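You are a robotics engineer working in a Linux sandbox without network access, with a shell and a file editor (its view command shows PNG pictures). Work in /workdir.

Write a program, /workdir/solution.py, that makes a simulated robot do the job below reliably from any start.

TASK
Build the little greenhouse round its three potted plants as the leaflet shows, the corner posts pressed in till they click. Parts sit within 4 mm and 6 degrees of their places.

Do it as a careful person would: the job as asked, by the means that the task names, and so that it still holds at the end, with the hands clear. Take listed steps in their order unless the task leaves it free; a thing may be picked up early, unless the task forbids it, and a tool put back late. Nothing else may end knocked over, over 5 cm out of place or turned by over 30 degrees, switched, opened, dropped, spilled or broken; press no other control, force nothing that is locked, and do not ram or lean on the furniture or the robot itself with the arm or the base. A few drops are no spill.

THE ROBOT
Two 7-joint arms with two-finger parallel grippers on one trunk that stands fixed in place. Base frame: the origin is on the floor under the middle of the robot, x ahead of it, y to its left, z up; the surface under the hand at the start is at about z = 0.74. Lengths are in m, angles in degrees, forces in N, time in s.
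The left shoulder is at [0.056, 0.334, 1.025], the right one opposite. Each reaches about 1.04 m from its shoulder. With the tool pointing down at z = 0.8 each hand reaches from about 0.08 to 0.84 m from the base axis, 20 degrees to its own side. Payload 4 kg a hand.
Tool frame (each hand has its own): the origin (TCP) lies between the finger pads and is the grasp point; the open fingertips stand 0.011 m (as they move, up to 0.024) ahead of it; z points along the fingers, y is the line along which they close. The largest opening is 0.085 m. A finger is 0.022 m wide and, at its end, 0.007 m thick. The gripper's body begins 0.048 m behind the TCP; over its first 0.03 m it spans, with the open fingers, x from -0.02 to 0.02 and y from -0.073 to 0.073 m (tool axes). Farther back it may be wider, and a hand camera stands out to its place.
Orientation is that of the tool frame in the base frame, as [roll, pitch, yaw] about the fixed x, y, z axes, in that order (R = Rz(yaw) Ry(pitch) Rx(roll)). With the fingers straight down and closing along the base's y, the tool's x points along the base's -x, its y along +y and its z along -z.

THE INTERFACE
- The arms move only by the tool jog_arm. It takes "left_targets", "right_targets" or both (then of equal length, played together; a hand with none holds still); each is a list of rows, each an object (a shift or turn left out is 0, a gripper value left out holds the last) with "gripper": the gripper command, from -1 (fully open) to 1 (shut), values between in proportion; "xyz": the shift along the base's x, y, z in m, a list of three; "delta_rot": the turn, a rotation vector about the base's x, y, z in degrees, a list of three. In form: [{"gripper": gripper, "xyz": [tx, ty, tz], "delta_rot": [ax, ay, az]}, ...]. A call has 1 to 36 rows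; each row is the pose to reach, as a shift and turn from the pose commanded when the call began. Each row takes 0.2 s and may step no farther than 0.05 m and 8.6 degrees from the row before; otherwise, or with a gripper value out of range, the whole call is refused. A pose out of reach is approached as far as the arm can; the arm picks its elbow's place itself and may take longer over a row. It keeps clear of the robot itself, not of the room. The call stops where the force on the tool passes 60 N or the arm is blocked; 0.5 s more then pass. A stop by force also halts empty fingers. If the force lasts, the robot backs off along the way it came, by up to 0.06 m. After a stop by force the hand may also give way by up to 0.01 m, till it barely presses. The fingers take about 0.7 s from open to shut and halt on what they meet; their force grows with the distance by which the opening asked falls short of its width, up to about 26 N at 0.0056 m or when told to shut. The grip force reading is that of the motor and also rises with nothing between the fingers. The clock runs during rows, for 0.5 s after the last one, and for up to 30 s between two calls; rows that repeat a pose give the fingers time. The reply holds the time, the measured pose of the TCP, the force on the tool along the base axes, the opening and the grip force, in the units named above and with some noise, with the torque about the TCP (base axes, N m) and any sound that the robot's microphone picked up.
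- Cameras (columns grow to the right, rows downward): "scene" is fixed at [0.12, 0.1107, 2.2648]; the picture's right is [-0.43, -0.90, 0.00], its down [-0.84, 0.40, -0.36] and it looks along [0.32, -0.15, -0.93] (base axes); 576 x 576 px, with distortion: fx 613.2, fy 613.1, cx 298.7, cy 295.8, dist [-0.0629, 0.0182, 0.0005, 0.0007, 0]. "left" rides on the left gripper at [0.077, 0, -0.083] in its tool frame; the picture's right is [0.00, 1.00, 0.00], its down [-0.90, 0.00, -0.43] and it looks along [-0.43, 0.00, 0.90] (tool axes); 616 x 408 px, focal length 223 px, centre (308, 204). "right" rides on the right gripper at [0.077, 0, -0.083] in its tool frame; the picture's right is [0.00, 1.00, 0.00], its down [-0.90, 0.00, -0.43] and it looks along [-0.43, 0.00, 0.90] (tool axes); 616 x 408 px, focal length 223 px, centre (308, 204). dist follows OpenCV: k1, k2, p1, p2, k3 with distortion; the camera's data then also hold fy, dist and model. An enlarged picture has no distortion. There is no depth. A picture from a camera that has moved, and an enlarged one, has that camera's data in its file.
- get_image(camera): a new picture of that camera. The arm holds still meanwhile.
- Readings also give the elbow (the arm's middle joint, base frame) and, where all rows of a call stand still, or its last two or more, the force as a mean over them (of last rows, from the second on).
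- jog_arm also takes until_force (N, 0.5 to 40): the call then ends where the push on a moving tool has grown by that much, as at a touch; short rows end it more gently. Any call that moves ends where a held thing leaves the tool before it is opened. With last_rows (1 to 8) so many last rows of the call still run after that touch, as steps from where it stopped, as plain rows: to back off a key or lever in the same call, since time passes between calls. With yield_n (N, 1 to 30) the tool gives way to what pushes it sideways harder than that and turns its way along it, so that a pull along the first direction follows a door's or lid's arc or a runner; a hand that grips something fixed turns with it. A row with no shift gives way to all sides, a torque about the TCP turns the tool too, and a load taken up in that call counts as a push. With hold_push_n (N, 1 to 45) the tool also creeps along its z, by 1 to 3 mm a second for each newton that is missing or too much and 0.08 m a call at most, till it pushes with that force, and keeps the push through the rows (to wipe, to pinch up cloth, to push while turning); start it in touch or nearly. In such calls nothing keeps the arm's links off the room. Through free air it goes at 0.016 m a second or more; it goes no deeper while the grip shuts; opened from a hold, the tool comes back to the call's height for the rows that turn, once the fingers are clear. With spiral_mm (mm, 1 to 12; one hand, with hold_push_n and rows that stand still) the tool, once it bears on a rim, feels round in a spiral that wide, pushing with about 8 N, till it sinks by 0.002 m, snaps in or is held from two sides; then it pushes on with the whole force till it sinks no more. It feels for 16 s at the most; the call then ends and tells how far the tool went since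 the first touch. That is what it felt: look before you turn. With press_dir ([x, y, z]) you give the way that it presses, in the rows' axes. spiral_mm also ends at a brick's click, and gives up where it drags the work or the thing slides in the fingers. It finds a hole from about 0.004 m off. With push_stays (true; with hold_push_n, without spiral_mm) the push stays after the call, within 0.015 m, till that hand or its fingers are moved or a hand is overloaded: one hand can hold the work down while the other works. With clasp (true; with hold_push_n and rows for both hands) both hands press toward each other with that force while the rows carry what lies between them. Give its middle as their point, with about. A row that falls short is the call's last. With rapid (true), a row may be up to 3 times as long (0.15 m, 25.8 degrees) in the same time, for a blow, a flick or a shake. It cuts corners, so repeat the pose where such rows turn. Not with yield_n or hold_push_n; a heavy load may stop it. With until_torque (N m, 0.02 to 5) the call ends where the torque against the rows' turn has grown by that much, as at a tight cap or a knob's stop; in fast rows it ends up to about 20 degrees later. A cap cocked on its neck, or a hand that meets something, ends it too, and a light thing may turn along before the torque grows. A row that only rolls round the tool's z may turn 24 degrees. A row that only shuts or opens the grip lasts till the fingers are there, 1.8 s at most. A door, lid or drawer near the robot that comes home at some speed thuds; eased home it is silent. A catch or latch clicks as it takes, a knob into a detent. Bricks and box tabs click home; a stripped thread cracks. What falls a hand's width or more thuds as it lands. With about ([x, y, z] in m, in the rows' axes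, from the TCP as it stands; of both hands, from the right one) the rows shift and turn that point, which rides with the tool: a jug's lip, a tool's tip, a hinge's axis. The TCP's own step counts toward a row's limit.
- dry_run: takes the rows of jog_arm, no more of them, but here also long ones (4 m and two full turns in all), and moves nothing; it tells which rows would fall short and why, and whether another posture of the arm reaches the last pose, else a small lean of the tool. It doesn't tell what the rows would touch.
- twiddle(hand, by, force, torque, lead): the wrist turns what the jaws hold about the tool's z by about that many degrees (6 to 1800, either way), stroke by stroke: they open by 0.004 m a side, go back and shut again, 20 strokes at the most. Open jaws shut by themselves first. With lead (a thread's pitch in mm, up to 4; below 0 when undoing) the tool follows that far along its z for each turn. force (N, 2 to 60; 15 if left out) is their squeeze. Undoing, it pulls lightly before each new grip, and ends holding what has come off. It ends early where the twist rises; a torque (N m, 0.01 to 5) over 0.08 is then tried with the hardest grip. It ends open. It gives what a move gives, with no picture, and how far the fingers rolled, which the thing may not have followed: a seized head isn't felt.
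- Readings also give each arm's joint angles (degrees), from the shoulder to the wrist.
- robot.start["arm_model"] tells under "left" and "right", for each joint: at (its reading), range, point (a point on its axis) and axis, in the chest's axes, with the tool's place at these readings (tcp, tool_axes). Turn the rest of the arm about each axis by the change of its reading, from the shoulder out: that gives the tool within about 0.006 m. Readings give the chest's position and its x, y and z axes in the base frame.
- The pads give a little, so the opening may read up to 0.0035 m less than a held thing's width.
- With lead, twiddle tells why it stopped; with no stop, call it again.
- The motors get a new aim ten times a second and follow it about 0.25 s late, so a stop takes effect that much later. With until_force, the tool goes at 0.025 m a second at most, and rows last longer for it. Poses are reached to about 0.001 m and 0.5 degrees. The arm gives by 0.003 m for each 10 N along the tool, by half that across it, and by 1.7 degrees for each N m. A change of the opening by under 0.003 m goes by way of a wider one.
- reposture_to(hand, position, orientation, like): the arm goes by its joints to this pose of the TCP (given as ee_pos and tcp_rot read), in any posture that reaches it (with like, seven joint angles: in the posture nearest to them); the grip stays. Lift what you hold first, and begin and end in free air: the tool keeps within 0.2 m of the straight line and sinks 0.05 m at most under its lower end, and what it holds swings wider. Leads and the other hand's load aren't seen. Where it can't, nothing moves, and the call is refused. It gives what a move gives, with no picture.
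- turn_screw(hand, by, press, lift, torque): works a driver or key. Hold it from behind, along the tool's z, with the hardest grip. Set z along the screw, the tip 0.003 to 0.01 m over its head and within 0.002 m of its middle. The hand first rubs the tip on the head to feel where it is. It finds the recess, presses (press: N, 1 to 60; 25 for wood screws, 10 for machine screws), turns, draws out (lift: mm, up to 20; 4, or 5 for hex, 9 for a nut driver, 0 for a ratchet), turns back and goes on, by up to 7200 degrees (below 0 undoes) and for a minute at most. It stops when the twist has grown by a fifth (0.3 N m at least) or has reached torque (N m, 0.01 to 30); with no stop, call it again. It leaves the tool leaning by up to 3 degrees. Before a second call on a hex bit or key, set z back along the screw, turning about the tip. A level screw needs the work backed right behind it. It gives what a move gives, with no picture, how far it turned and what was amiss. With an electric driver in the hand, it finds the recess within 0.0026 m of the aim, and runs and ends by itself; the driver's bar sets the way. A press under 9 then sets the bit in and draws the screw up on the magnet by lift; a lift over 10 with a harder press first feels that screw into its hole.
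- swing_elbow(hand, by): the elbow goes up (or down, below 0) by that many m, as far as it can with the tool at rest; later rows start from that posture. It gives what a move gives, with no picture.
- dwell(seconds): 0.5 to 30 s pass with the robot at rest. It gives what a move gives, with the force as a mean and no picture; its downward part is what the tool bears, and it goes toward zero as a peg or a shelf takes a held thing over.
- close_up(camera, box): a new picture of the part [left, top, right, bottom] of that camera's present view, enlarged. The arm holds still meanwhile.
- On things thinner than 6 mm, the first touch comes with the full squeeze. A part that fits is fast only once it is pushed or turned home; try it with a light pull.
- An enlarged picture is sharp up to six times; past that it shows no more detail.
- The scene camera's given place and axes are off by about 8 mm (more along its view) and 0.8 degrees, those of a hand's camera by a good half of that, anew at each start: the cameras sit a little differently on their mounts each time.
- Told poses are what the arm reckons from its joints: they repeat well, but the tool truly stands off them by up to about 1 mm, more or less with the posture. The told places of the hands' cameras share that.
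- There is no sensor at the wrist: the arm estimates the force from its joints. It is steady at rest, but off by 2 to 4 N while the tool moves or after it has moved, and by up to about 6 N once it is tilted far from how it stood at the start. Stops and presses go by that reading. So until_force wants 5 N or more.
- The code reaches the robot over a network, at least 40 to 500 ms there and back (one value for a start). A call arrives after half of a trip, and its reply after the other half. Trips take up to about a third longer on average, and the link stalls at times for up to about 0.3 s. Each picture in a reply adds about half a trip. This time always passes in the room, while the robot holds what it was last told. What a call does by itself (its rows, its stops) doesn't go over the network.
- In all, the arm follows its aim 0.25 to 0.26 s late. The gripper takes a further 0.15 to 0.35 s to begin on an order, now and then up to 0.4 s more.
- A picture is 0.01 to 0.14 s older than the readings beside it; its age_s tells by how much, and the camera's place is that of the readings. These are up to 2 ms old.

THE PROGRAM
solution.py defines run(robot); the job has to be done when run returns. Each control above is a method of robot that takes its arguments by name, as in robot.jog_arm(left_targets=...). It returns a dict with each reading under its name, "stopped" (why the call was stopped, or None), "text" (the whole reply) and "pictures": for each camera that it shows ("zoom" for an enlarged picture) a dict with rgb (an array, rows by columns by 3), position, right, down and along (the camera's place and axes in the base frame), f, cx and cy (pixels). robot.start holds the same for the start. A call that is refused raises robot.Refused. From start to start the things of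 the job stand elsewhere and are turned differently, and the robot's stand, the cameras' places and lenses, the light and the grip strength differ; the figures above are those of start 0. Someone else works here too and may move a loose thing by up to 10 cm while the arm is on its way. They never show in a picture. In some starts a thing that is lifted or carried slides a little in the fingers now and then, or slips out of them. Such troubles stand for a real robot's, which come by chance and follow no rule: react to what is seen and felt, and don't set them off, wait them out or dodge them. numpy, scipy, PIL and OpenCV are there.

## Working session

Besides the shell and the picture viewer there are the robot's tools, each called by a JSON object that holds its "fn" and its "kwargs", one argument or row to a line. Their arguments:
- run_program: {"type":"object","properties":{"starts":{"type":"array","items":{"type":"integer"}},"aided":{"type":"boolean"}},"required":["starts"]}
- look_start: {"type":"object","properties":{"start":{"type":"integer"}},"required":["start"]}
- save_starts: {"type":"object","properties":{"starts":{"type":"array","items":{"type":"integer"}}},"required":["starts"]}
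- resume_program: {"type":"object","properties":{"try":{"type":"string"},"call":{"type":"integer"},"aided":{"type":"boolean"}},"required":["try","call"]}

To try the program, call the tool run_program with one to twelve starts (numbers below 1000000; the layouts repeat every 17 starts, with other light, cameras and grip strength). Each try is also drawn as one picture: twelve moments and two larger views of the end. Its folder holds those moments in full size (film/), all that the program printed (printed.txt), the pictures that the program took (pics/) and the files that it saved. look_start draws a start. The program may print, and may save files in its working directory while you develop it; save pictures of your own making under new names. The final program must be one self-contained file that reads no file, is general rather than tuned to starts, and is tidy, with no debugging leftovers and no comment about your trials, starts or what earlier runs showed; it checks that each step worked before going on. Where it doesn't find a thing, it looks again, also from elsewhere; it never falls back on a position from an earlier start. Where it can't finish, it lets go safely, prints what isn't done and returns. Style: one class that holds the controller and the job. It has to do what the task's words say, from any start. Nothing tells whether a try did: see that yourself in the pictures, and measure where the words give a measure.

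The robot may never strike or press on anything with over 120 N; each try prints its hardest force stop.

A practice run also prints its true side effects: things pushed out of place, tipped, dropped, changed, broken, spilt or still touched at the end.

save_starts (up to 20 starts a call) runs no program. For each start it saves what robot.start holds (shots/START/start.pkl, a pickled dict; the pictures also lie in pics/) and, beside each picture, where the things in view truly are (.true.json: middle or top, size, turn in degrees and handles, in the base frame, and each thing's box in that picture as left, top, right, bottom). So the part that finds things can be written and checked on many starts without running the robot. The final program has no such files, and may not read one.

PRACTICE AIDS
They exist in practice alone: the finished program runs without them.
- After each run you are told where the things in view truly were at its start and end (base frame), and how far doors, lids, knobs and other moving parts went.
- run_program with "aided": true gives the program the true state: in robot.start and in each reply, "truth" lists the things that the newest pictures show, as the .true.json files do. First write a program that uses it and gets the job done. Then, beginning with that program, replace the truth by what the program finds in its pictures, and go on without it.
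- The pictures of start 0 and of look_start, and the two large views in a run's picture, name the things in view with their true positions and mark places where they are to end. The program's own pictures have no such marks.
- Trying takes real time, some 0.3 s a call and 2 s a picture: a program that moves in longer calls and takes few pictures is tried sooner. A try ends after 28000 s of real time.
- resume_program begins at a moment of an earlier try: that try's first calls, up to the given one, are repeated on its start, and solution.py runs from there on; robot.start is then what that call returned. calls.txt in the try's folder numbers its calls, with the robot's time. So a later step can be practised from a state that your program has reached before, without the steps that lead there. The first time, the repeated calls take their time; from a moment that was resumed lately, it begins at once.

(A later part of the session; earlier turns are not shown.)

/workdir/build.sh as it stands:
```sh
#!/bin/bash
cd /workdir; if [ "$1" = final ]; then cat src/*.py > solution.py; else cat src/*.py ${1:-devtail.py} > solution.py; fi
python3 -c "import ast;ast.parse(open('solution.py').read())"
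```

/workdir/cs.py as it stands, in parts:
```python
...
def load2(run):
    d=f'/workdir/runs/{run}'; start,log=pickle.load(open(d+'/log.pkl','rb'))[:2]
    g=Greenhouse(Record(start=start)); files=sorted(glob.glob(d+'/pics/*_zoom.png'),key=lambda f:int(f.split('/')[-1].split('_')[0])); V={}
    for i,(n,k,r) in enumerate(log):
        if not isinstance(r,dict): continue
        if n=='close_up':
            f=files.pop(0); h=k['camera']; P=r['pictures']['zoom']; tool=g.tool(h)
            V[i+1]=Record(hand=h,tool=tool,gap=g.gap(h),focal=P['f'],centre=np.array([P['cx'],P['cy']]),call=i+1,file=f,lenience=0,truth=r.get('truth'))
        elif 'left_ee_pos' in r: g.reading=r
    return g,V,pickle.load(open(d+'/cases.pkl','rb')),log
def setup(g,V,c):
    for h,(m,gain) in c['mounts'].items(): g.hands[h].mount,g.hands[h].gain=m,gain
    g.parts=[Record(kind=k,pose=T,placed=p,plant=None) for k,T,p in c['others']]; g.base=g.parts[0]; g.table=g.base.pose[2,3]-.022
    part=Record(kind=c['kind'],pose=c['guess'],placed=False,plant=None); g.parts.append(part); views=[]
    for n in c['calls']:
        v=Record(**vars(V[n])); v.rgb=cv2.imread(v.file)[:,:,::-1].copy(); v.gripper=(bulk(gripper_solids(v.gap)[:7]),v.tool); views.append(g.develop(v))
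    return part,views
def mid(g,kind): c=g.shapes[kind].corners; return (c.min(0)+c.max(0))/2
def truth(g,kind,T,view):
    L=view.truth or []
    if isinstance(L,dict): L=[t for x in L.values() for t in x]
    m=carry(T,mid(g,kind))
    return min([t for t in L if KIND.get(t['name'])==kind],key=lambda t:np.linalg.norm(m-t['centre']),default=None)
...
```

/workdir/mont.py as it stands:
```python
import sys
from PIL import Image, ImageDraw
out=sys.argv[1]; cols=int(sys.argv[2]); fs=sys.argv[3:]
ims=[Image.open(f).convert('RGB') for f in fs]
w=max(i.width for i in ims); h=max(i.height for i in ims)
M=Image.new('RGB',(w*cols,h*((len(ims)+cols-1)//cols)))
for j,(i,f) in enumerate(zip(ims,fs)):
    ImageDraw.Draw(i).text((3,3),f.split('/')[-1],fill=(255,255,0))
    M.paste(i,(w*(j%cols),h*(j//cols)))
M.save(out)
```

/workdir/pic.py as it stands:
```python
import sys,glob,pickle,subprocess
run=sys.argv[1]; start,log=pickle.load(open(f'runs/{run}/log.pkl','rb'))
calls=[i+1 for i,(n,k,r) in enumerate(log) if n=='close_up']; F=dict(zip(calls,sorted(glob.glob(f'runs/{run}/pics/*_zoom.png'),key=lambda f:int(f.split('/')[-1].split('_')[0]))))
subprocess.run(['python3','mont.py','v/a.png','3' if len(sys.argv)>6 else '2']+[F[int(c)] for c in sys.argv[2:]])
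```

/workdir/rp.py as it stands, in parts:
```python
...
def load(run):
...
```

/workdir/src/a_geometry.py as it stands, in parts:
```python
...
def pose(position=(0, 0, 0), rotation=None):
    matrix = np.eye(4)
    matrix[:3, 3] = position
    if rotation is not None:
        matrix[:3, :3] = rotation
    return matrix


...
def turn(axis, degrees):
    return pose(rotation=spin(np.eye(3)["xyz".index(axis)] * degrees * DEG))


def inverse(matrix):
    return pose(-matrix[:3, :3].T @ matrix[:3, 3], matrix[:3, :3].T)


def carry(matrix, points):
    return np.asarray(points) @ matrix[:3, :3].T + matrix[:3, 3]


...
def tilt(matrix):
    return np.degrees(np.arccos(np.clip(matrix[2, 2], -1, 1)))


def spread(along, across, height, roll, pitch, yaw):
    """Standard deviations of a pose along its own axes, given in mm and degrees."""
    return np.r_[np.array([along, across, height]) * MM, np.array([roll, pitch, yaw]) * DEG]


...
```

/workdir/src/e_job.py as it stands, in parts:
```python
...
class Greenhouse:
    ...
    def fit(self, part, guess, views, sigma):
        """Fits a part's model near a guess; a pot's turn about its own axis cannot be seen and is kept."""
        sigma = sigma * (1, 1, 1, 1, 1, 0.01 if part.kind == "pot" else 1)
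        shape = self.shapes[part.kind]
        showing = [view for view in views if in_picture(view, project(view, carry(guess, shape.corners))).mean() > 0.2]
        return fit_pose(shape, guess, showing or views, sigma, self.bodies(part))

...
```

```bash
cd /workdir && cat > t60.py <<'E'
import pickle,glob,numpy as np,collections
# gap readings right after shutting, after lifting; and at slip-outs
G=collections.defaultdict(list)
for f in sorted(glob.glob('runs/0[12]*/log.pkl')):
    s,log=pickle.load(open(f,'rb'))
    last={'left':-1,'right':-1}
    for i,(n,k,r) in enumerate(log):
        if n!='jog_arm' or isinstance(r,str): continue
        for h in last:
            T=k.get(h+'_targets')
            if not T: continue
            g=T[-1].get('gripper',last[h])
            if g==1 and last[h]<1 and i+1<len(log) and not isinstance(log[i+1][2],str):
                a,b=r[h+'_finger_gap']*1000,log[i+1][2].get(h+'_finger_gap',np.nan)*1000
                G[round(a)].append((round(b-a,1)))
            if r['stopped'] and 'left the tool' in str(r['stopped']):
                print(f,i+1,'slip gap',r[h+'_finger_gap'],[x[2].get(h+'_finger_gap') for x in log[i-1:i+3] if not isinstance(x[2],str)])
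            last[h]=g
for a in sorted(G): print(a,len(G[a]),np.percentile(G[a],[0,5,50,95,100]))
E
python3 t60.py
```

```text
runs/010_start13/log.pkl 288 slip gap 0.0 [0.0028, 0.0, 0.0128, 0.0128]
runs/012_start36/log.pkl 358 slip gap 0.0 [0.0029, 0.0, 0.0128, 0.0128]
runs/013_start61/log.pkl 247 slip gap 0.0 [0.0029, 0.0, 0.0128, 0.0128]
runs/014_start81/log.pkl 116 slip gap 0.0 [0.0181, 0.0, 0.0321, 0.0321]
runs/015_start102/log.pkl 256 slip gap 0.0 [0.0028, 0.0, 0.0129, 0.0129]
runs/017_start208/log.pkl 284 slip gap 0.0 [0.0027, 0.0, 0.0128, 0.0128]
runs/017_start213/log.pkl 597 slip gap 0.0 [0.0, 0.0, 0.0281, 0.0281]
runs/021_start242/log.pkl 227 slip gap 0.0 [0.0029, 0.0, 0.0128, 0.0128]
runs/021_start245/log.pkl 202 slip gap 0.0 [0.018, 0.0, 0.0319, 0.0319]
0 71 [ 0.   12.7  12.9  59.85 60.8 ]
3 347 [-0.7 -0.4  0.   0.   0.6]
4 2 [-1.3   -1.275 -1.05  -0.825 -0.8  ]
6 1 [26. 26. 26. 26. 26.]
7 1 [-1.5 -1.5 -1.5 -1.5 -1.5]
8 54 [0. 0. 0. 0. 0.]
10 1 [-6.6 -6.6 -6.6 -6.6 -6.6]
13 1 [0. 0. 0. 0. 0.]
14 188 [-14.   0.   0.   0.   0.]
18 402 [0. 0. 0. 0. 0.]
20 1 [-0.4 -0.4 -0.4 -0.4 -0.4]
45 220 [0.  0.  0.  0.  0.5]
46 74 [-0.7  0.   0.   0.   0. ]
```

```bash
cd /workdir && cat rp.py | head -20; nproc; cat > t61.py <<'E'
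# cap examine: finer roll hypotheses
from cs import *
import time
def one(run):
    try: g,V,C,log=load2(run)
    except Exception as e: return []
    out=[]
    for c in C:
        if c["who"]=="examine" and c['kind']=='cap':
            part,views=setup(g,V,c)
            for v in views: v.lenience=.45
            t=None
            for v in views: t=t or truth(g,'cap',c['guess'],v)
            if not t: continue
            m=pose(mid(g,'cap')); R=[]; t0=time.time()
            for roll in range(-165,181,15):
                f=g.fit(part,part.pose@m@turn('x',roll)@inverse(m),views,spread(4,5,5,5,3,3))
                R.append((roll,tilt(f.pose),f.quality,f.agreement,(carry(f.pose,mid(g,'cap'))-t['centre'])*1000))
            out.append((run,c['calls'][0],t['tilt'],tilt(c['guess']),R,time.time()-t0))
    return out
if __name__=='__main__':
    from multiprocessing import Pool
    runs=[d[5:] for p in sys.argv[1:] for d in sorted(glob.glob('runs/'+p))]
    O=sum(Pool(2).map(one,runs,1),[]); pickle.dump(O,open('v/t61.pkl','wb'))
    for run,n,tt,gt,R,dt in O:
        R=sorted(R,key=lambda r:-r[3]); b=R[0]; o=next(r for r in R if abs(r[1]-b[1])>8 or np.linalg.norm(r[4]-b[4])>4)
        print(run,n,'true',tt,'guess %.0f'%gt,'best %.0f q%.2f a%.2f'%b[1:4],b[4].round(1),'next %.0f q%.2f a%.2f'%o[1:4],'%.0fs'%dt,'BAD' if abs(b[1]-tt)>5 or np.linalg.norm(b[4])>4 else '')
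E
./build.sh final; timeout 560 python3 t61.py '024*' '020*' '023*'
```

```text
# replay helpers (dev only)
import glob,pickle,time,json,sys,re
exec(''.join(open(f).read() for f in sorted(glob.glob('/workdir/src/*.py'))))
np.set_printoptions(precision=3,suppress=True,linewidth=200)
KIND={'potted ruby houseleek':'pot','potted white ghost plant':'pot','potted golden sedum':'pot','long wall pane':'long pane','short wall pane':'short pane','roof frame':'frame','roof pane':'roof pane','ridge cap':'cap','corner post':'post','slate base':'base'}
def load(run):
    d=f'/workdir/runs/{run}'; start,log=pickle.load(open(d+'/log.pkl','rb'))[:2]
    g=Greenhouse(Record(start=start)); files=sorted(glob.glob(d+'/pics/*_zoom.png')); views=[]; truth=[]
    for i,(n,k,r) in enumerate(log):
        if not isinstance(r,dict): continue
        truth+=[r.get('truth') or []]
        if n=='close_up':
            f=files.pop(0); h=k['camera']
            if h=='scene': continue
            P=r['pictures']['zoom']; tool=g.tool(h)
            views.append(Record(hand=h,tool=tool,gap=g.gap(h),focal=P['f'],centre=np.array([P['cx'],P['cy']]),rgb=cv2.imread(f)[:,:,::-1].copy(),call=i+1,file=f,lenience=0,truth=r.get('truth'),gripper=(bulk(gripper_solids(g.gap(h))[:7]),tool)))
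        elif 'left_ee_pos' in r: g.reading=r
    return g,[g.develop(v) for v in views],log
def things(start,log):
    """first sighting of every thing"""
2
024_start305 34 true 19 guess 2 best 38 q0.32 a0.11 [-4.2 -4.2 -3.9] next 52 q0.24 a0.10 2s BAD
024_start305 76 true 19 guess 49 best 40 q0.28 a0.10 [-3.6  3.9 -5. ] next 154 q0.29 a0.10 2s BAD
020_start231 488 true 49 guess 48 best 50 q0.58 a0.36 [-0.2 -0.3 -1.5] next 61 q0.68 a0.31 2s 
020_start232 448 true 0 guess 0 best 0 q1.00 a0.50 [-0.3 -0.5  0. ] next 179 q0.99 a0.35 2s 
020_start233 426 true 0 guess 1 best 2 q0.97 a0.40 [-0.6  1.3 -1.4] next 35 q0.67 a0.31 2s 
020_start234 418 true 0 guess 2 best 1 q0.93 a0.33 [-0.3 -0.5  0.3] next 173 q0.90 a0.29 2s 
020_start235 414 true 0 guess 1 best 1 q0.96 a0.36 [ 0.7 -0.6 -0.3] next 39 q0.56 a0.31 2s 
020_start237 416 true 0 guess 0 best 6 q0.97 a0.43 [ 0.3 -0.1 -0.6] next 180 q0.97 a0.31 2s BAD
020_start238 412 true 0 guess 1 best 1 q0.96 a0.36 [ 0.  -0.3 -0.4] next 180 q0.98 a0.30 2s 
023_start305 414 true 0 guess 0 best 0 q1.00 a0.44 [ 0.5 -0.6 -0.4] next 174 q0.99 a0.35 2s 
```

```bash
cd /workdir && ls runs/024_start305/pics | grep zoom.png | wc -l; ls runs/024_start305/pics | head -4; ls runs/024_start305/pics | tail -2; grep -c close_up runs/024_start305/calls.txt; head -3 runs/024_start305/calls.txt; python3 -c "
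import pickle;s,l=pickle.load(open('runs/024_start305/log.pkl','rb'));print(sum(n=='close_up' for n,k,r in l))"
```

```text
33
521_zoom.json
521_zoom.png
525_zoom.json
525_zoom.png
617_zoom.json
617_zoom.png
152
1 5.8 s jog_arm
2 7.3 s jog_arm
3 8.2 s jog_arm
32
```

```bash
cd /workdir && sed -i "s/key=lambda f:int(f.split('\/')\[-1\].split('_')\[0\])); V={}/key=lambda f:int(f.split('\/')[-1].split('_')[0])); V={}; files=files[len(files)-sum(n=='close_up' and isinstance(r,dict) for n,k,r in log):]/" cs.py && timeout 560 python3 t61.py '024*' '01[0-9]*' 
```

```text
024_start305 34 true 19 guess 2 best 18 q0.93 a0.41 [ 0.2  0.  -1.2] next 150 q0.86 a0.33 2s 
024_start305 76 true 19 guess 49 best 20 q0.97 a0.44 [ 0.3 -0.1 -0.8] next 38 q0.84 a0.36 2s 
017_start209 458 true 0 guess 1 best 1 q0.98 a0.45 [-0.4 -0.5 -0.5] next 34 q0.72 a0.33 2s 
017_start209 526 true 119 guess 118 best 118 q0.85 a0.43 [-0.8 -0.4 -1.6] next 32 q0.58 a0.25 2s 
017_start209 576 true 119 guess 118 best 118 q0.83 a0.44 [-0.8 -0.6 -1.5] next 32 q0.58 a0.24 2s 
017_start209 627 true 119 guess 119 best 118 q0.80 a0.43 [-0.8 -0.4 -1.4] next 25 q0.51 a0.23 2s 
017_start209 677 true 119 guess 119 best 118 q0.76 a0.43 [-0.7 -0.3 -1.3] next 31 q0.65 a0.25 2s 
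017_start213 667 true 4 guess 5 best 5 q0.98 a0.38 [-0.  -0.1 -1.3] next 37 q0.50 a0.29 2s 
017_start213 733 true 122 guess 100 best 123 q0.82 a0.38 [-0.5  0.1 -1.3] next 113 q0.63 a0.25 2s 
017_start213 783 true 122 guess 118 best 123 q0.86 a0.37 [-0.8  0.2 -1. ] next 30 q0.63 a0.23 2s 
017_start213 832 true 122 guess 122 best 123 q0.84 a0.37 [-0.6  0.1 -1. ] next 112 q0.62 a0.25 2s 
017_start213 881 true 122 guess 121 best 123 q0.90 a0.37 [-0.6  0.1 -1.1] next 28 q0.75 a0.24 2s 
```

```bash
cd /workdir && for d in runs/0[12]*; do if [ -f $d/printed.txt ] && ! grep -q "DROP" $d/dev.txt 2>/dev/null; then x=$(grep -v "is built" $d/printed.txt | head -3 | cut -c1-70 | tr '\n' '|'); y=$(grep -c "is built" $d/printed.txt); [ -n "$x" ] && echo "$d built=$y $x"; fi; done; for r in 010 011 012 013 014 015 016 017 018 019 020 021 022; do echo -n "$r:$(ls -d runs/${r}_* | wc -l) "; done
```

```text
runs/010_start1 built=0 right wall pane: it did not go into its seat|near roof pane: the left arm was stopped on its way|near roof pane: the left arm was stopped on its way|
runs/010_start10 built=0 ridge cap: the left arm was stopped on its way|ridge cap: no hand can take it to its place|ridge cap: no hand can take it to its place|
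runs/010_start11 built=1 far wall pane: it did not go into its seat|
runs/010_start12 built=0 left wall pane: it did not go into its seat|left wall pane: it did not go into its seat|left wall pane: it is not where it was expected|
runs/010_start13 built=1 far wall pane: the left arm was stopped on its way|far wall pane: it did not go into its seat|far wall pane: it did not go into its seat|
runs/010_start16 built=0 roof frame: the right arm was stopped on its way|roof frame: the right arm was stopped on its way|roof frame: the right arm was stopped on its way|
runs/010_start2 built=0 potted ruby houseleek: it is not where it was expected|ridge cap: it is not where it was expected|ridge cap: it was not found|
runs/010_start6 built=1 potted white ghost plant: it is not where it was expected|left wall pane: it did not go into its seat|near wall pane: it did not go into its seat|
runs/010_start7 built=1 left wall pane: it is not where it was expected|left wall pane: it is not where it was expected|
runs/010_start8 built=1 roof frame: the fingers met something on their way to it|
runs/010_start9 built=1 near roof pane: it has shifted in the fingers|
runs/012_start36 built=1 potted ruby houseleek: it is not where it was expected|near wall pane: it slipped out of the fingers|
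runs/012_start38 built=1 potted white ghost plant: it is not where it was expected|
runs/012_start44 built=0 ridge cap: no hand can take it to its place|ridge cap: no hand can take it to its place|ridge cap: no hand can take it to its place|
runs/013_start42 built=1 far right post: it did not go into its seat|
runs/013_start61 built=0 right wall pane: it slipped out of the fingers|right wall pane: it slipped out of the fingers|left wall pane: it was not found|
runs/013_start62 built=1 potted ruby houseleek: it is not where it was expected|
runs/013_start66 built=1 potted golden sedum: the fingers met something on their way to it|
runs/015_start102 built=1 left wall pane: it slipped out of the fingers|
runs/015_start112 built=1 ridge cap: the left arm was stopped on its way|ridge cap: the left arm was stopped on its way|ridge cap: the left arm was stopped on its way|
runs/015_start129 built=1 ridge cap: the left arm was stopped on its way|ridge cap: the left arm was stopped on its way|ridge cap: the left arm was stopped on its way|
runs/017_start208 built=0 near wall pane LOST 5|
runs/018_start14 built=0 017_start211 490 1 False step [ 3  2  2  3  9  4 15] dq [-22   0 -28  |017_start211 490 2 False step [2 1 1 2 5 2 7] dq [-2  0 -2  0  1 -1 -1|017_start211 490 3 False step [1 1 1 1 3 1 5] dq [-1  0 -1  0  0  0  0|
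runs/020_start231 built=1 near roof pane: it is not where it was expected|
runs/020_start236 built=0 near right post: it has shifted in the fingers|near left post: no hand can take it to its place|near left post: no hand can take it to its place|
runs/021_start245 built=0 near left post LOST 5|
runs/022_start301 built=1 potted ruby houseleek: it is not where it was expected|
runs/022_start305 built=0 ridge cap: it is not where it was expected|ridge cap: the left arm could not change its posture|ridge cap: no hand can take it to its place|
runs/024_start305 built=0 ridge cap: no hand can take it to its place|ridge cap: the left arm could not change its posture|Not done: ridge cap|
010:12 011:3 012:12 013:12 014:6 015:12 016:6 017:12 018:1 019:8 020:8 021:6 022:12 # notes (dev only)
```

```bash
cd /workdir && for d in runs/01[679]_* runs/021_*; do echo -n "$d: "; grep RESULT $d/dev.txt | sed 's/RESULT //' | tr '\n' '|'; echo; done; for r in 021_start244 021_start240; do echo == $r; sed -n '/DROP/,$p' runs/$r/dev.txt | grep -E "DROP|TILTED|SETBACK|RESULT|SCOOP|pane:|leant|blocked|rest " | cut -c1-230; done
```

```text
runs/016_start200: potted golden sedum True 1|far right post False 5|
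runs/016_start201: potted golden sedum False 5|far right post True 1|far left post True 1|near right post True 1|near left post False 5|
runs/016_start202: potted white ghost plant True 1|far right post False 5|
runs/016_start203: potted golden sedum True 2|far right post True 2|far left post False 5|
runs/016_start205: potted ruby houseleek False 5|far right post True 1|far left post True 1|near right post True 1|near left post False 5|
runs/016_start207: potted ruby houseleek False 5|far right post True 3|far left post True 1|near right post True 1|near left post False 5|
runs/017_start208: near wall pane False 5|
runs/017_start209: roof frame True 1|ridge cap False 5|
runs/017_start210: near left post False 5|
runs/017_start211: far right post True 1|near roof pane True 3|
runs/017_start212: near wall pane False 5|
runs/017_start213: far roof pane True 3|ridge cap False 5|
runs/017_start214: near right post True 1|roof frame False 5|
runs/017_start215: far right post True 1|near left post False 5|
runs/017_start216: right wall pane True 1|
runs/017_start217: near wall pane False 5|
runs/017_start218: left wall pane False 5|
runs/017_start219: right wall pane True 1|
runs/019_start220: far wall pane True 1|
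runs/019_start221: left wall pane False 5|
runs/019_start222: left wall pane True 1|
runs/019_start223: near wall pane True 1|
runs/019_start224: far wall pane True 1|
runs/019_start225: near wall pane True 1|
runs/019_start226: far wall pane False 5|
runs/019_start227: far wall pane True 1|
runs/021_start240: left wall pane True 3|
runs/021_start241: right wall pane True 1|
runs/021_start242: left wall pane True 2|
runs/021_start243: far wall pane True 1|
runs/021_start244: far wall pane False 5|
runs/021_start245: near left post False 5|
== 021_start244
DROP at row 20 of 38
#295 t=499 SETBACK it slipped out of the fingers
TILTED [('long wall ', [0.585, 0.223, 0.778], 37)] FOUND [('long pane', [0.586, 0.224, 0.776], 143)]
#348 t=596 far wall pane: left cost 17.9 lean 0 yaw 0>90 SKEW 20 from [585.5 251.5 739. ] 
  SCOOP [(0.0177, [-0.5, -0.5, 1.6], None), (0.018, [-1.8, -0.7, -1.0], "stopped in row 13 (left hand): the force on the tool changed by as much as was asked; the commanded pose now lies on the row's line, as far along as the tool
#355 t=611 SETBACK the fingers met something on their way to it
TILTED [('long wall ', [0.585, 0.223, 0.778], 37)] FOUND [('long pane', [0.586, 0.224, 0.776], 37)]
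#404 t=682 far wall pane: left cost 24.3 lean 0 yaw 180>-90 SKEW 20 from [585.7 251.1 739.1] 
  SCOOP [(0.0177, [0.1, 1.4, -1.1], None), (0.018, [-1.2, 0.0, -0.1], "stopped in row 14 (left hand): the force on the tool changed by as much as was asked; the commanded pose now lies on the row's line, as far along as the tool g
#414 t=720 SETBACK the fingers met something on their way to it
TILTED [('long wall ', [0.585, 0.223, 0.778], 37)] FOUND [('long pane', [0.586, 0.224, 0.776], 37)]
#464 t=796 far wall pane: left cost 30.3 lean 0 yaw -0>90 SKEW 20 from [585.9 251.3 739. ] 
  SCOOP [(0.0177, [0.9, 2.3, 3.1], None), (0.018, [0.0, -0.2, -2.1], "stopped in row 13 (left hand): the force on the tool changed by as much as was asked; the commanded pose now lies on the row's line, as far along as the tool go
#471 t=811 SETBACK the fingers met something on their way to it
TILTED [('long wall ', [0.585, 0.223, 0.778], 37)] FOUND [('long pane', [0.586, 0.224, 0.776], 37)]
#522 t=892 far wall pane: left cost 36.3 lean 0 yaw 180>-90 SKEW 20 from [585.6 251.4 739. ] 
  SCOOP [(0.018, [-1.4, 3.0, 1.4], None), (0.018, [0.4, 2.9, -1.8], "stopped in row 13 (left hand): the force on the tool changed by as much as was asked; the commanded pose now lies on the row's line, as far along as the tool got
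#533 t=932 SETBACK the fingers met something on their way to it
RESULT far wall pane False 5
== 021_start240
DROP at row 8 of 23
#297 t=475 SETBACK it slipped out of the fingers
TILTED [('short wall', [0.566, 0.186, 0.794], 14)] FOUND [('short pane', [0.566, 0.185, 0.795], 166)]
#352 t=572 left wall pane: left cost 15.2 lean 42 yaw 142>-0 SKEW 20 from [588.  142.1 792.2] 
  SCOOP [(0.018, [-1.1, 3.0, -0.5], None), (0.018, [-1.6, 0.8, -0.6], None), (0.0032, [-5.4, -0.5, 1.2], None), (0.0027, [-2.4, 2.0, -1.6], None)]
    rest [-0.1 -0.3  5.7] F [-2.2, 2.7, 1.4]  FAILED
    rest [0.4 0.2 5.7] F [-1.8, 2.0, 0.8]  FAILED
    rest [-0.1  0.1  5.6] F [-2.9, 1.2, 0.6]  FAILED
#399 t=666 SETBACK it did not go into its seat
TILTED [('short wall', [0.578, 0.191, 0.795], 12)] FOUND [('short pane', [0.578, 0.19, 0.796], 168)]
#454 t=770 left wall pane: left cost 10.7 lean 0 yaw -41>-0 SKEW 20 from [572.  182.4 750.1] 
  SCOOP [(0.018, [-1.9, 2.6, 0.2], None), (0.018, [-1.6, 2.6, 0.2], None), (0.0035, [-4.7, -0.7, 2.0], None), (0.0027, [-1.4, 2.3, -1.5], None)]
    rest [ 0.3  0.5 -0.3] F [-2.5, 1.7, 2.3]  
RESULT left wall pane True 3
```

```bash
cd /workdir && cat t51.py t9.py
```

```text
from cs import *
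import sys
def one(i):
    run,c0,kind,parts,T=pickle.load(open('v/panes.pkl','rb'))[i]
    g,V,C,log=load2(run); g.parts=[Record(kind=k,pose=p,placed=pl,plant=None) for k,p,pl in parts]; g.base=g.parts[0]; g.table=g.base.pose[2,3]-.022
    g.set_wall(g.base.pose[1,3]-.625)
    for p in g.parts:
        if p.placed and p.kind!='base':
            s=min([s for s in g.seats if s.kind==p.kind],key=lambda s:np.linalg.norm((g.seat_pose(s)-p.pose)[:3,3])); s.part=p
    seat=[s for s in g.seats if s.kind==kind and not s.part][0]; o=[]
    for p in g.parts:
        if p.kind==kind and not p.placed and tilt(p.pose)>8:
            t=time.time(); r=g.transfer(p,p.pose,g.seat_pose(seat),80); e=carry(p.pose,np.array([(0,0,0),(0,0,.093)]))
            o.append(f"t{tilt(p.pose):.0f} z{(e[:,2]*1000).round()} "+(f"{r.hand} {r.cost:.0f} skew {tilt(r.way.swing):.0f} lean {tilt(r.way.grasp@DOWN):.0f} x {r.way.grasp[0,3]*1000:.0f} tool {tilt(r.start@r.way.swing@r.way.grasp@DOWN):.0f} crowd {g.crowding(r.start@r.way.swing@r.way.grasp,r.way.gap,p,r.start):.0f}" if r else 'NONE')+f" {time.time()-t:.0f}s")
    return f"{i} {run} {c0} {kind[:5]} "+' | '.join(o)
if __name__=='__main__':
    from multiprocessing import Pool
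    for r in Pool(2).imap(one,[int(a) for a in sys.argv[1:]] or range(len(pickle.load(open('v/panes.pkl','rb'))))): print(r,flush=True)
# offline planner test on true layouts
from t3 import *
def world(s):
    start=pickle.load(open(f'shots/{s}/start.pkl','rb')); g=Greenhouse(Record(start=start)); L=layout(s)
    post=np.mean([t['centre'] for t in L if t['name']=='corner post'],0)
    bx=round((post[0]-.108-.575)/.05)*.05+.575; by=round((post[1]-.295+.015)/.05)*.05-.015
    g.base=Record(kind='base',pose=shift(bx,by,.762)@turn('z',-90),placed=True,plant=None); g.parts=[g.base]; g.set_wall(by-.625)
    for t in L:
        k=KIND.get(t['name'])
        if k and k!='base':
            c=g.shapes[k].corners; mid=(c.min(0)+c.max(0))/2; R=turn('z',t['yaw'])
            if t['tilt']>30: R=R@(turn('y',80.3) if k=='pot' else turn('x',49))
            g.parts.append(Record(kind=k,pose=pose(t['centre'])@R@pose(-mid),placed=False,plant=t['name'][7:] if k=='pot' else None))
    f=f'v/parts{s}.pkl'
    if os.path.exists(f):
        for k,T,pl in pickle.load(open(f,'rb')):
            for p in g.parts:
                if p.kind==k and p.plant==pl and tilt(T)>30: p.pose=T
    return g
def one(s):
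    g=world(s); out=[]; t=time.time()
    for seat in g.seats:
      while not seat.part:
        try: p=g.plan(seat)
        except Setback as e:
            out.append(f'{seat.name}: FAIL'); p=Record(part=[q for q in g.parts if q.kind==seat.kind and not q.placed and q.plant==seat.plant][0],end=g.seat_pose(seat),final=True)
        else:
            a,b=p.start@p.way.grasp,p.end@p.way.grasp
            if p.cost>6 or not p.final or tilt(p.start)>20: out.append(f"{seat.name} {p.hand[0].upper()}{p.cost:.0f}({tilt(p.way.grasp@DOWN):.0f}) y{swing_and_yaw(a)[1]:.0f}>{swing_and_yaw(b)[1]:.0f} t{tilt(a@DOWN):.0f}>{tilt(b@DOWN):.0f}"+('' if p.final else f' STAGE {p.end[:3,3]}')+';')
        p.part.pose=p.end
        if p.final: p.part.placed=True; seat.part=p.part
    return f'{s} {g.base.pose[:2,3]} {time.time()-t:.0f}s '+' '.join(out)
if __name__=='__main__':
    from multiprocessing import Pool
    for r in Pool(2).imap(one,[int(a) for a in sys.argv[1:]] or range(17)): print(r,flush=True)
```

```bash
cd /workdir && sed -n '/DROP/,$p' runs/021_start244/dev.txt | cut -c1-200 | sed -n '1,32p'; grep -n "" runs/021_start244/calls.txt | sed -n '345,358p'; python3 pic.py 021_start244 342 345 348 351 407 467
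```

```text
DROP at row 20 of 38
  #294 t=497.0 jog_arm ['heard: thud']
#295 t=499 SETBACK it slipped out of the fingers
#337 t=559 survey frame[ 734 -282  749] roof pane[514 393 755] roof pane[ 560 -205  755] cap[451 396 761] long pane[679 387 748] long pane[586 196 813]
TILTED [('long wall ', [0.585, 0.223, 0.778], 37)] FOUND [('long pane', [0.586, 0.224, 0.776], 143)]
  #339 t=580.0 reposture_to []
#348 t=596 survey examine long pane [(143, 82, 43)] err [ 0.5  0.4 -1.9] yaw 0.0 tilt 142.9/37
#348 t=596 far wall pane: left cost 17.9 lean 0 yaw 0>90 SKEW 20 from [585.5 251.5 739. ] 
  reach_for #351 n1 q 0.75 step [-0.   0.2 -0.2 -0.1  0.  -0.1] err [ 0.5  0.8 -1.9] yaw -0.0 tilt 37.0/37 track [0. 0. 0. 0. 0. 0.]
  #353 t=608.0 jog_arm ["stopped in row 13 (left hand): the force on the tool changed by as much as was asked; the commanded pose now lies on the row's line, as far along as the tool got"]
  #354 t=609.5 jog_arm ["stopped in row 4 (left hand): the force on the tool changed by as much as was asked; the commanded pose now lies on the row's line, as far along as the tool got"]
  #355 t=611.0 jog_arm ["stopped in row 3 (left hand): the force on the tool changed by as much as was asked; the commanded pose now lies on the row's line, as far along as the tool got"]
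  SCOOP [(0.0177, [-0.5, -0.5, 1.6], None), (0.018, [-1.8, -0.7, -1.0], "stopped in row 13 (left hand): the force on the tool changed by as much as was asked; the commanded pose now lies on the row's 
#355 t=611 SETBACK the fingers met something on their way to it
#395 t=654 survey frame[ 734 -282  749] roof pane[ 560 -205  754] roof pane[514 394 755] cap[451 396 761] long pane[586 252 739] long pane[679 387 748]
TILTED [('long wall ', [0.585, 0.223, 0.778], 37)] FOUND [('long pane', [0.586, 0.224, 0.776], 37)]
#404 t=682 survey examine long pane [(37, 97, 48)] err [ 0.7  0.2 -1.6] yaw -0.1 tilt 36.8/37
#404 t=682 far wall pane: left cost 24.3 lean 0 yaw 180>-90 SKEW 20 from [585.7 251.1 739.1] 
  #407 t=709.5 reposture_to []
  reach_for #410 n1 q 0.80 step [-0.3 -0.  -0.2  0.   0.  -0. ] err [ 1.   0.4 -1.8] yaw -0.2 tilt 36.8/37 track [0. 0. 0. 0. 0. 0.]
  #412 t=717.3 jog_arm ["stopped in row 14 (left hand): the force on the tool changed by as much as was asked; the commanded pose now lies on the row's line, as far along as the tool got"]
  #413 t=718.8 jog_arm ["stopped in row 3 (left hand): the force on the tool changed by as much as was asked; the commanded pose now lies on the row's line, as far along as the tool got"]
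  #414 t=720.1 jog_arm ["stopped in row 2 (left hand): the force on the tool changed by as much as was asked; the commanded pose now lies on the row's line, as far along as the tool got"]
  SCOOP [(0.0177, [0.1, 1.4, -1.1], None), (0.018, [-1.2, 0.0, -0.1], "stopped in row 14 (left hand): the force on the tool changed by as much as was asked; the commanded pose now lies on the row's li
#414 t=720 SETBACK the fingers met something on their way to it
#455 t=770 survey frame[ 734 -282  749] roof pane[514 393 755] roof pane[ 560 -204  754] cap[451 396 761] long pane[586 252 739] long pane[679 387 748]
TILTED [('long wall ', [0.585, 0.223, 0.778], 37)] FOUND [('long pane', [0.586, 0.224, 0.776], 37)]
#464 t=796 survey examine long pane [(37, 97, 49)] err [ 0.8  0.4 -1.8] yaw -0.1 tilt 36.9/37
#464 t=796 far wall pane: left cost 30.3 lean 0 yaw -0>90 SKEW 20 from [585.9 251.3 739. ] 
  reach_for #467 n1 q 0.75 step [-0.   0.2 -0.2 -0.   0.   0. ] err [ 0.8  0.7 -1.8] yaw -0.1 tilt 36.9/37 track [0. 0. 0. 0. 0. 0.]
  #469 t=808.0 jog_arm ["stopped in row 13 (left hand): the force on the tool changed by as much as was asked; the commanded pose now lies on the row's line, as far along as the tool got"]
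  #470 t=809.7 jog_arm ["stopped in row 4 (left hand): the force on the tool changed by as much as was asked; the commanded pose now lies on the row's line, as far along as the tool got"]
345:345 592.9 s close_up
346:346 595.7 s jog_arm
347:347 596.5 s jog_arm
348:348 596.7 s close_up
349:349 602.3 s jog_arm
350:350 603.2 s jog_arm
351:351 603.3 s close_up
352:352 604.7 s jog_arm
353:353 608.0 s jog_arm
354:354 609.5 s jog_arm
355:355 611.0 s jog_arm
356:356 612.8 s jog_arm
357:357 615.7 s jog_arm
358:358 616.6 s jog_armTraceback (most recent call last):
  File "/workdir/pic.py", line 4, in <module>
    subprocess.run(['python3','mont.py','v/a.png','3' if len(sys.argv)>6 else '2']+[F[int(c)] for c in sys.argv[2:]])
                                                                                    ~^^^^^^^^
KeyError: 407
```

View /workdir/v/a.png

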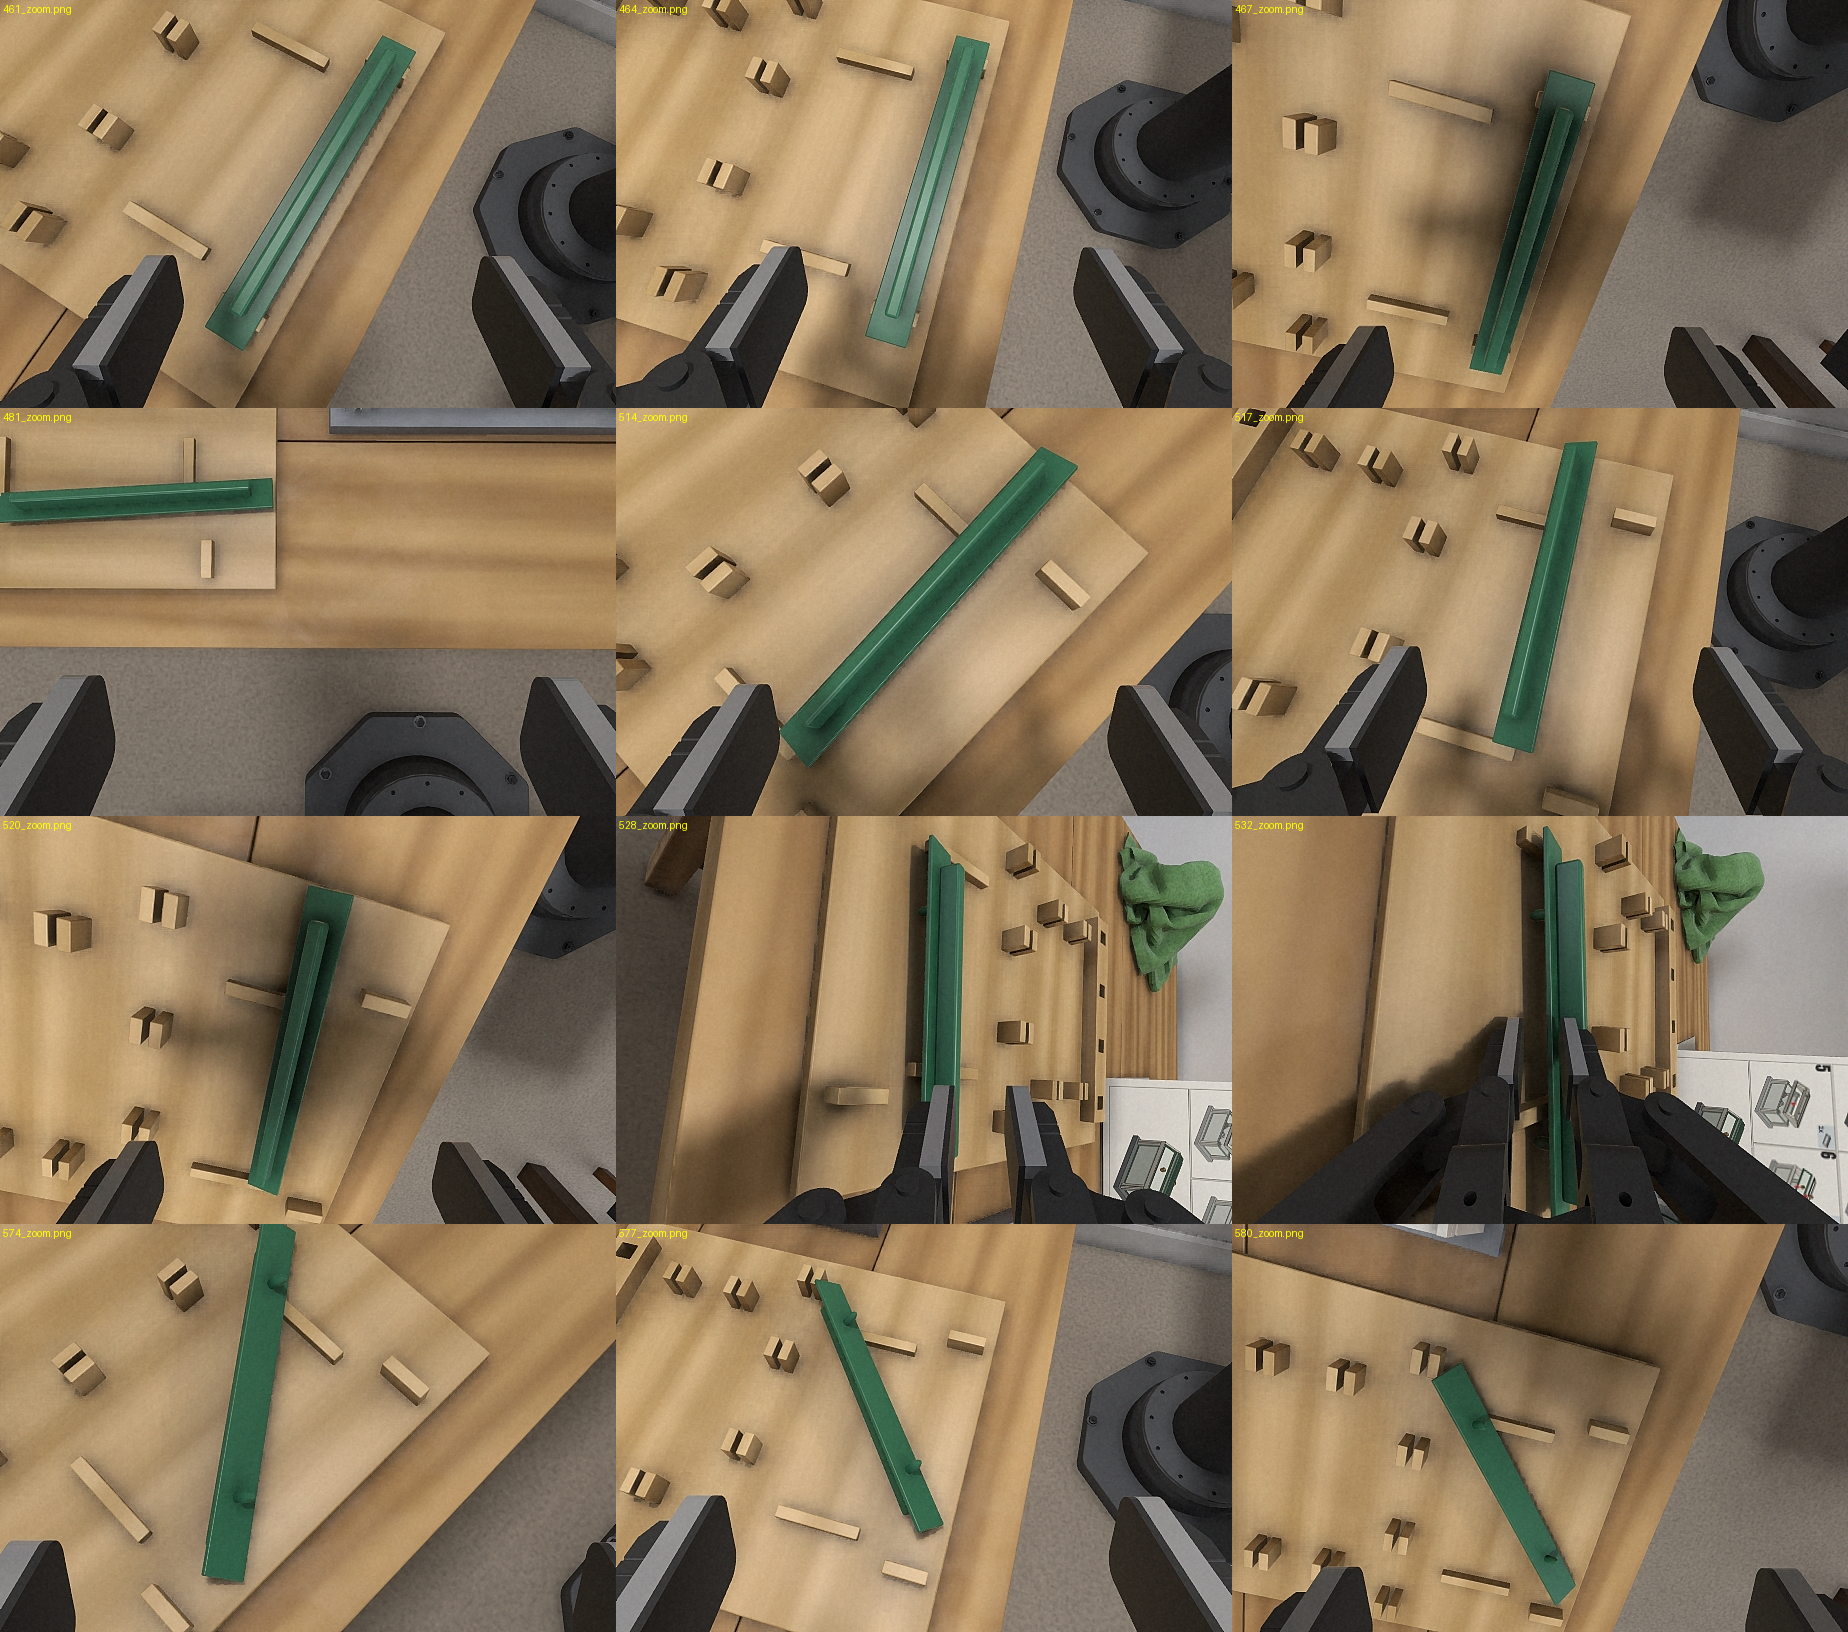

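```bash
cd /workdir && python3 pic.py 021_start244 342 345 348 351 && python3 - <<'E'
import pickle,numpy as np
s,log=pickle.load(open('runs/021_start244/log.pkl','rb'))
for i in list(range(351,357))+list(range(410,415)):
    n,k,r=log[i]; h='left'
    print(i+1,n,len(k.get('left_targets',[])),k['left_targets'][-1]['xyz'],r[h+'_ee_pos'],r[h+'_tcp_rot'],r[h+'_finger_gap'],r[h+'_wrist_force'],r[h+'_ft_torque'])
E
```

```text
352 jog_arm 3 [0.00019584837686970058, 0.03959185176560409, -0.024253114202817283] [0.6066, 0.1752, 0.8865] [-162.9, 0.3, -0.1] 0.0177 [-0.5, -0.5, 1.6] [0.12, -0.2, -0.1]
353 jog_arm 13 [-8.655285128600365e-05, 0.01901802503325986, -0.06215550846415974] [0.6061, 0.1865, 0.8363] [-163.5, 0.3, -0.2] 0.018 [-1.8, -0.7, -1.0] [-0.24, -0.38, -0.29]
354 jog_arm 4 [-0.000490704474416237, 0.008409876798863958, -0.012108622666977098] [0.6064, 0.1867, 0.8328] [-163.6, 0.0, -0.2] 0.018 [0.6, -0.2, -0.5] [-0.57, -0.03, -0.07]
355 jog_arm 3 [-0.000790704474416315, 0.008209876798863952, -0.00860862266697704] [0.606, 0.1868, 0.8325] [-163.5, 0.0, -0.3] 0.0184 [-0.2, -2.0, -2.9] [-0.49, -0.19, -0.22]
356 jog_arm 6 [-0.00010409658507060104, -0.019880801604429538, 0.0671173814407735] [0.6055, 0.1698, 0.9005] [-162.6, 0.4, 0.1] 0.0177 [0.5, 1.5, 0.5] [-0.2, 0.13, -0.21]
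357 jog_arm 11 [-0.17778080470441038, -0.06635235300491395, 0.15467223051710977] [0.4284, 0.1043, 1.0551] [-179.4, -28.0, 0.5] 0.0853 [-0.4, 4.3, -1.6] [-0.63, -0.34, -0.39]
411 jog_arm 3 [0.00028283045980836974, 0.03921318108263913, -0.02534343024494512] [0.6058, 0.1759, 0.8864] [163.1, 0.0, -180.0] 0.0177 [0.1, 1.4, -1.1] [-0.14, -0.01, -0.16]
412 jog_arm 14 [-3.0142707771907418e-05, 0.01878700167976735, -0.062225779700230244] [0.6063, 0.1867, 0.8341] [163.9, 0.2, 179.9] 0.018 [-1.2, 0.0, -0.1] [-0.4, -0.18, -0.15]
413 jog_arm 3 [-0.0003473122479634716, 0.007900182762406477, -0.009669209945175283] [0.6072, 0.187, 0.8294] [164.0, 0.1, 179.5] 0.018 [0.1, -1.6, -0.3] [-0.2, -0.08, 0.01]
414 jog_arm 2 [-0.0012473122479634835, 0.007600182762406482, -0.004969209945175357] [0.607, 0.1871, 0.8291] [164.2, 0.3, 179.6] 0.018 [0.4, 0.4, -0.5] [-0.4, -0.02, -0.09]
415 jog_arm 6 [-0.0004857212580331449, -0.0190566907444166, 0.06735433625781762] [0.6069, 0.1683, 0.8968] [163.8, 0.1, 179.6] 0.0177 [-1.5, 0.9, -0.6] [-0.14, -0.58, -0.3]
```

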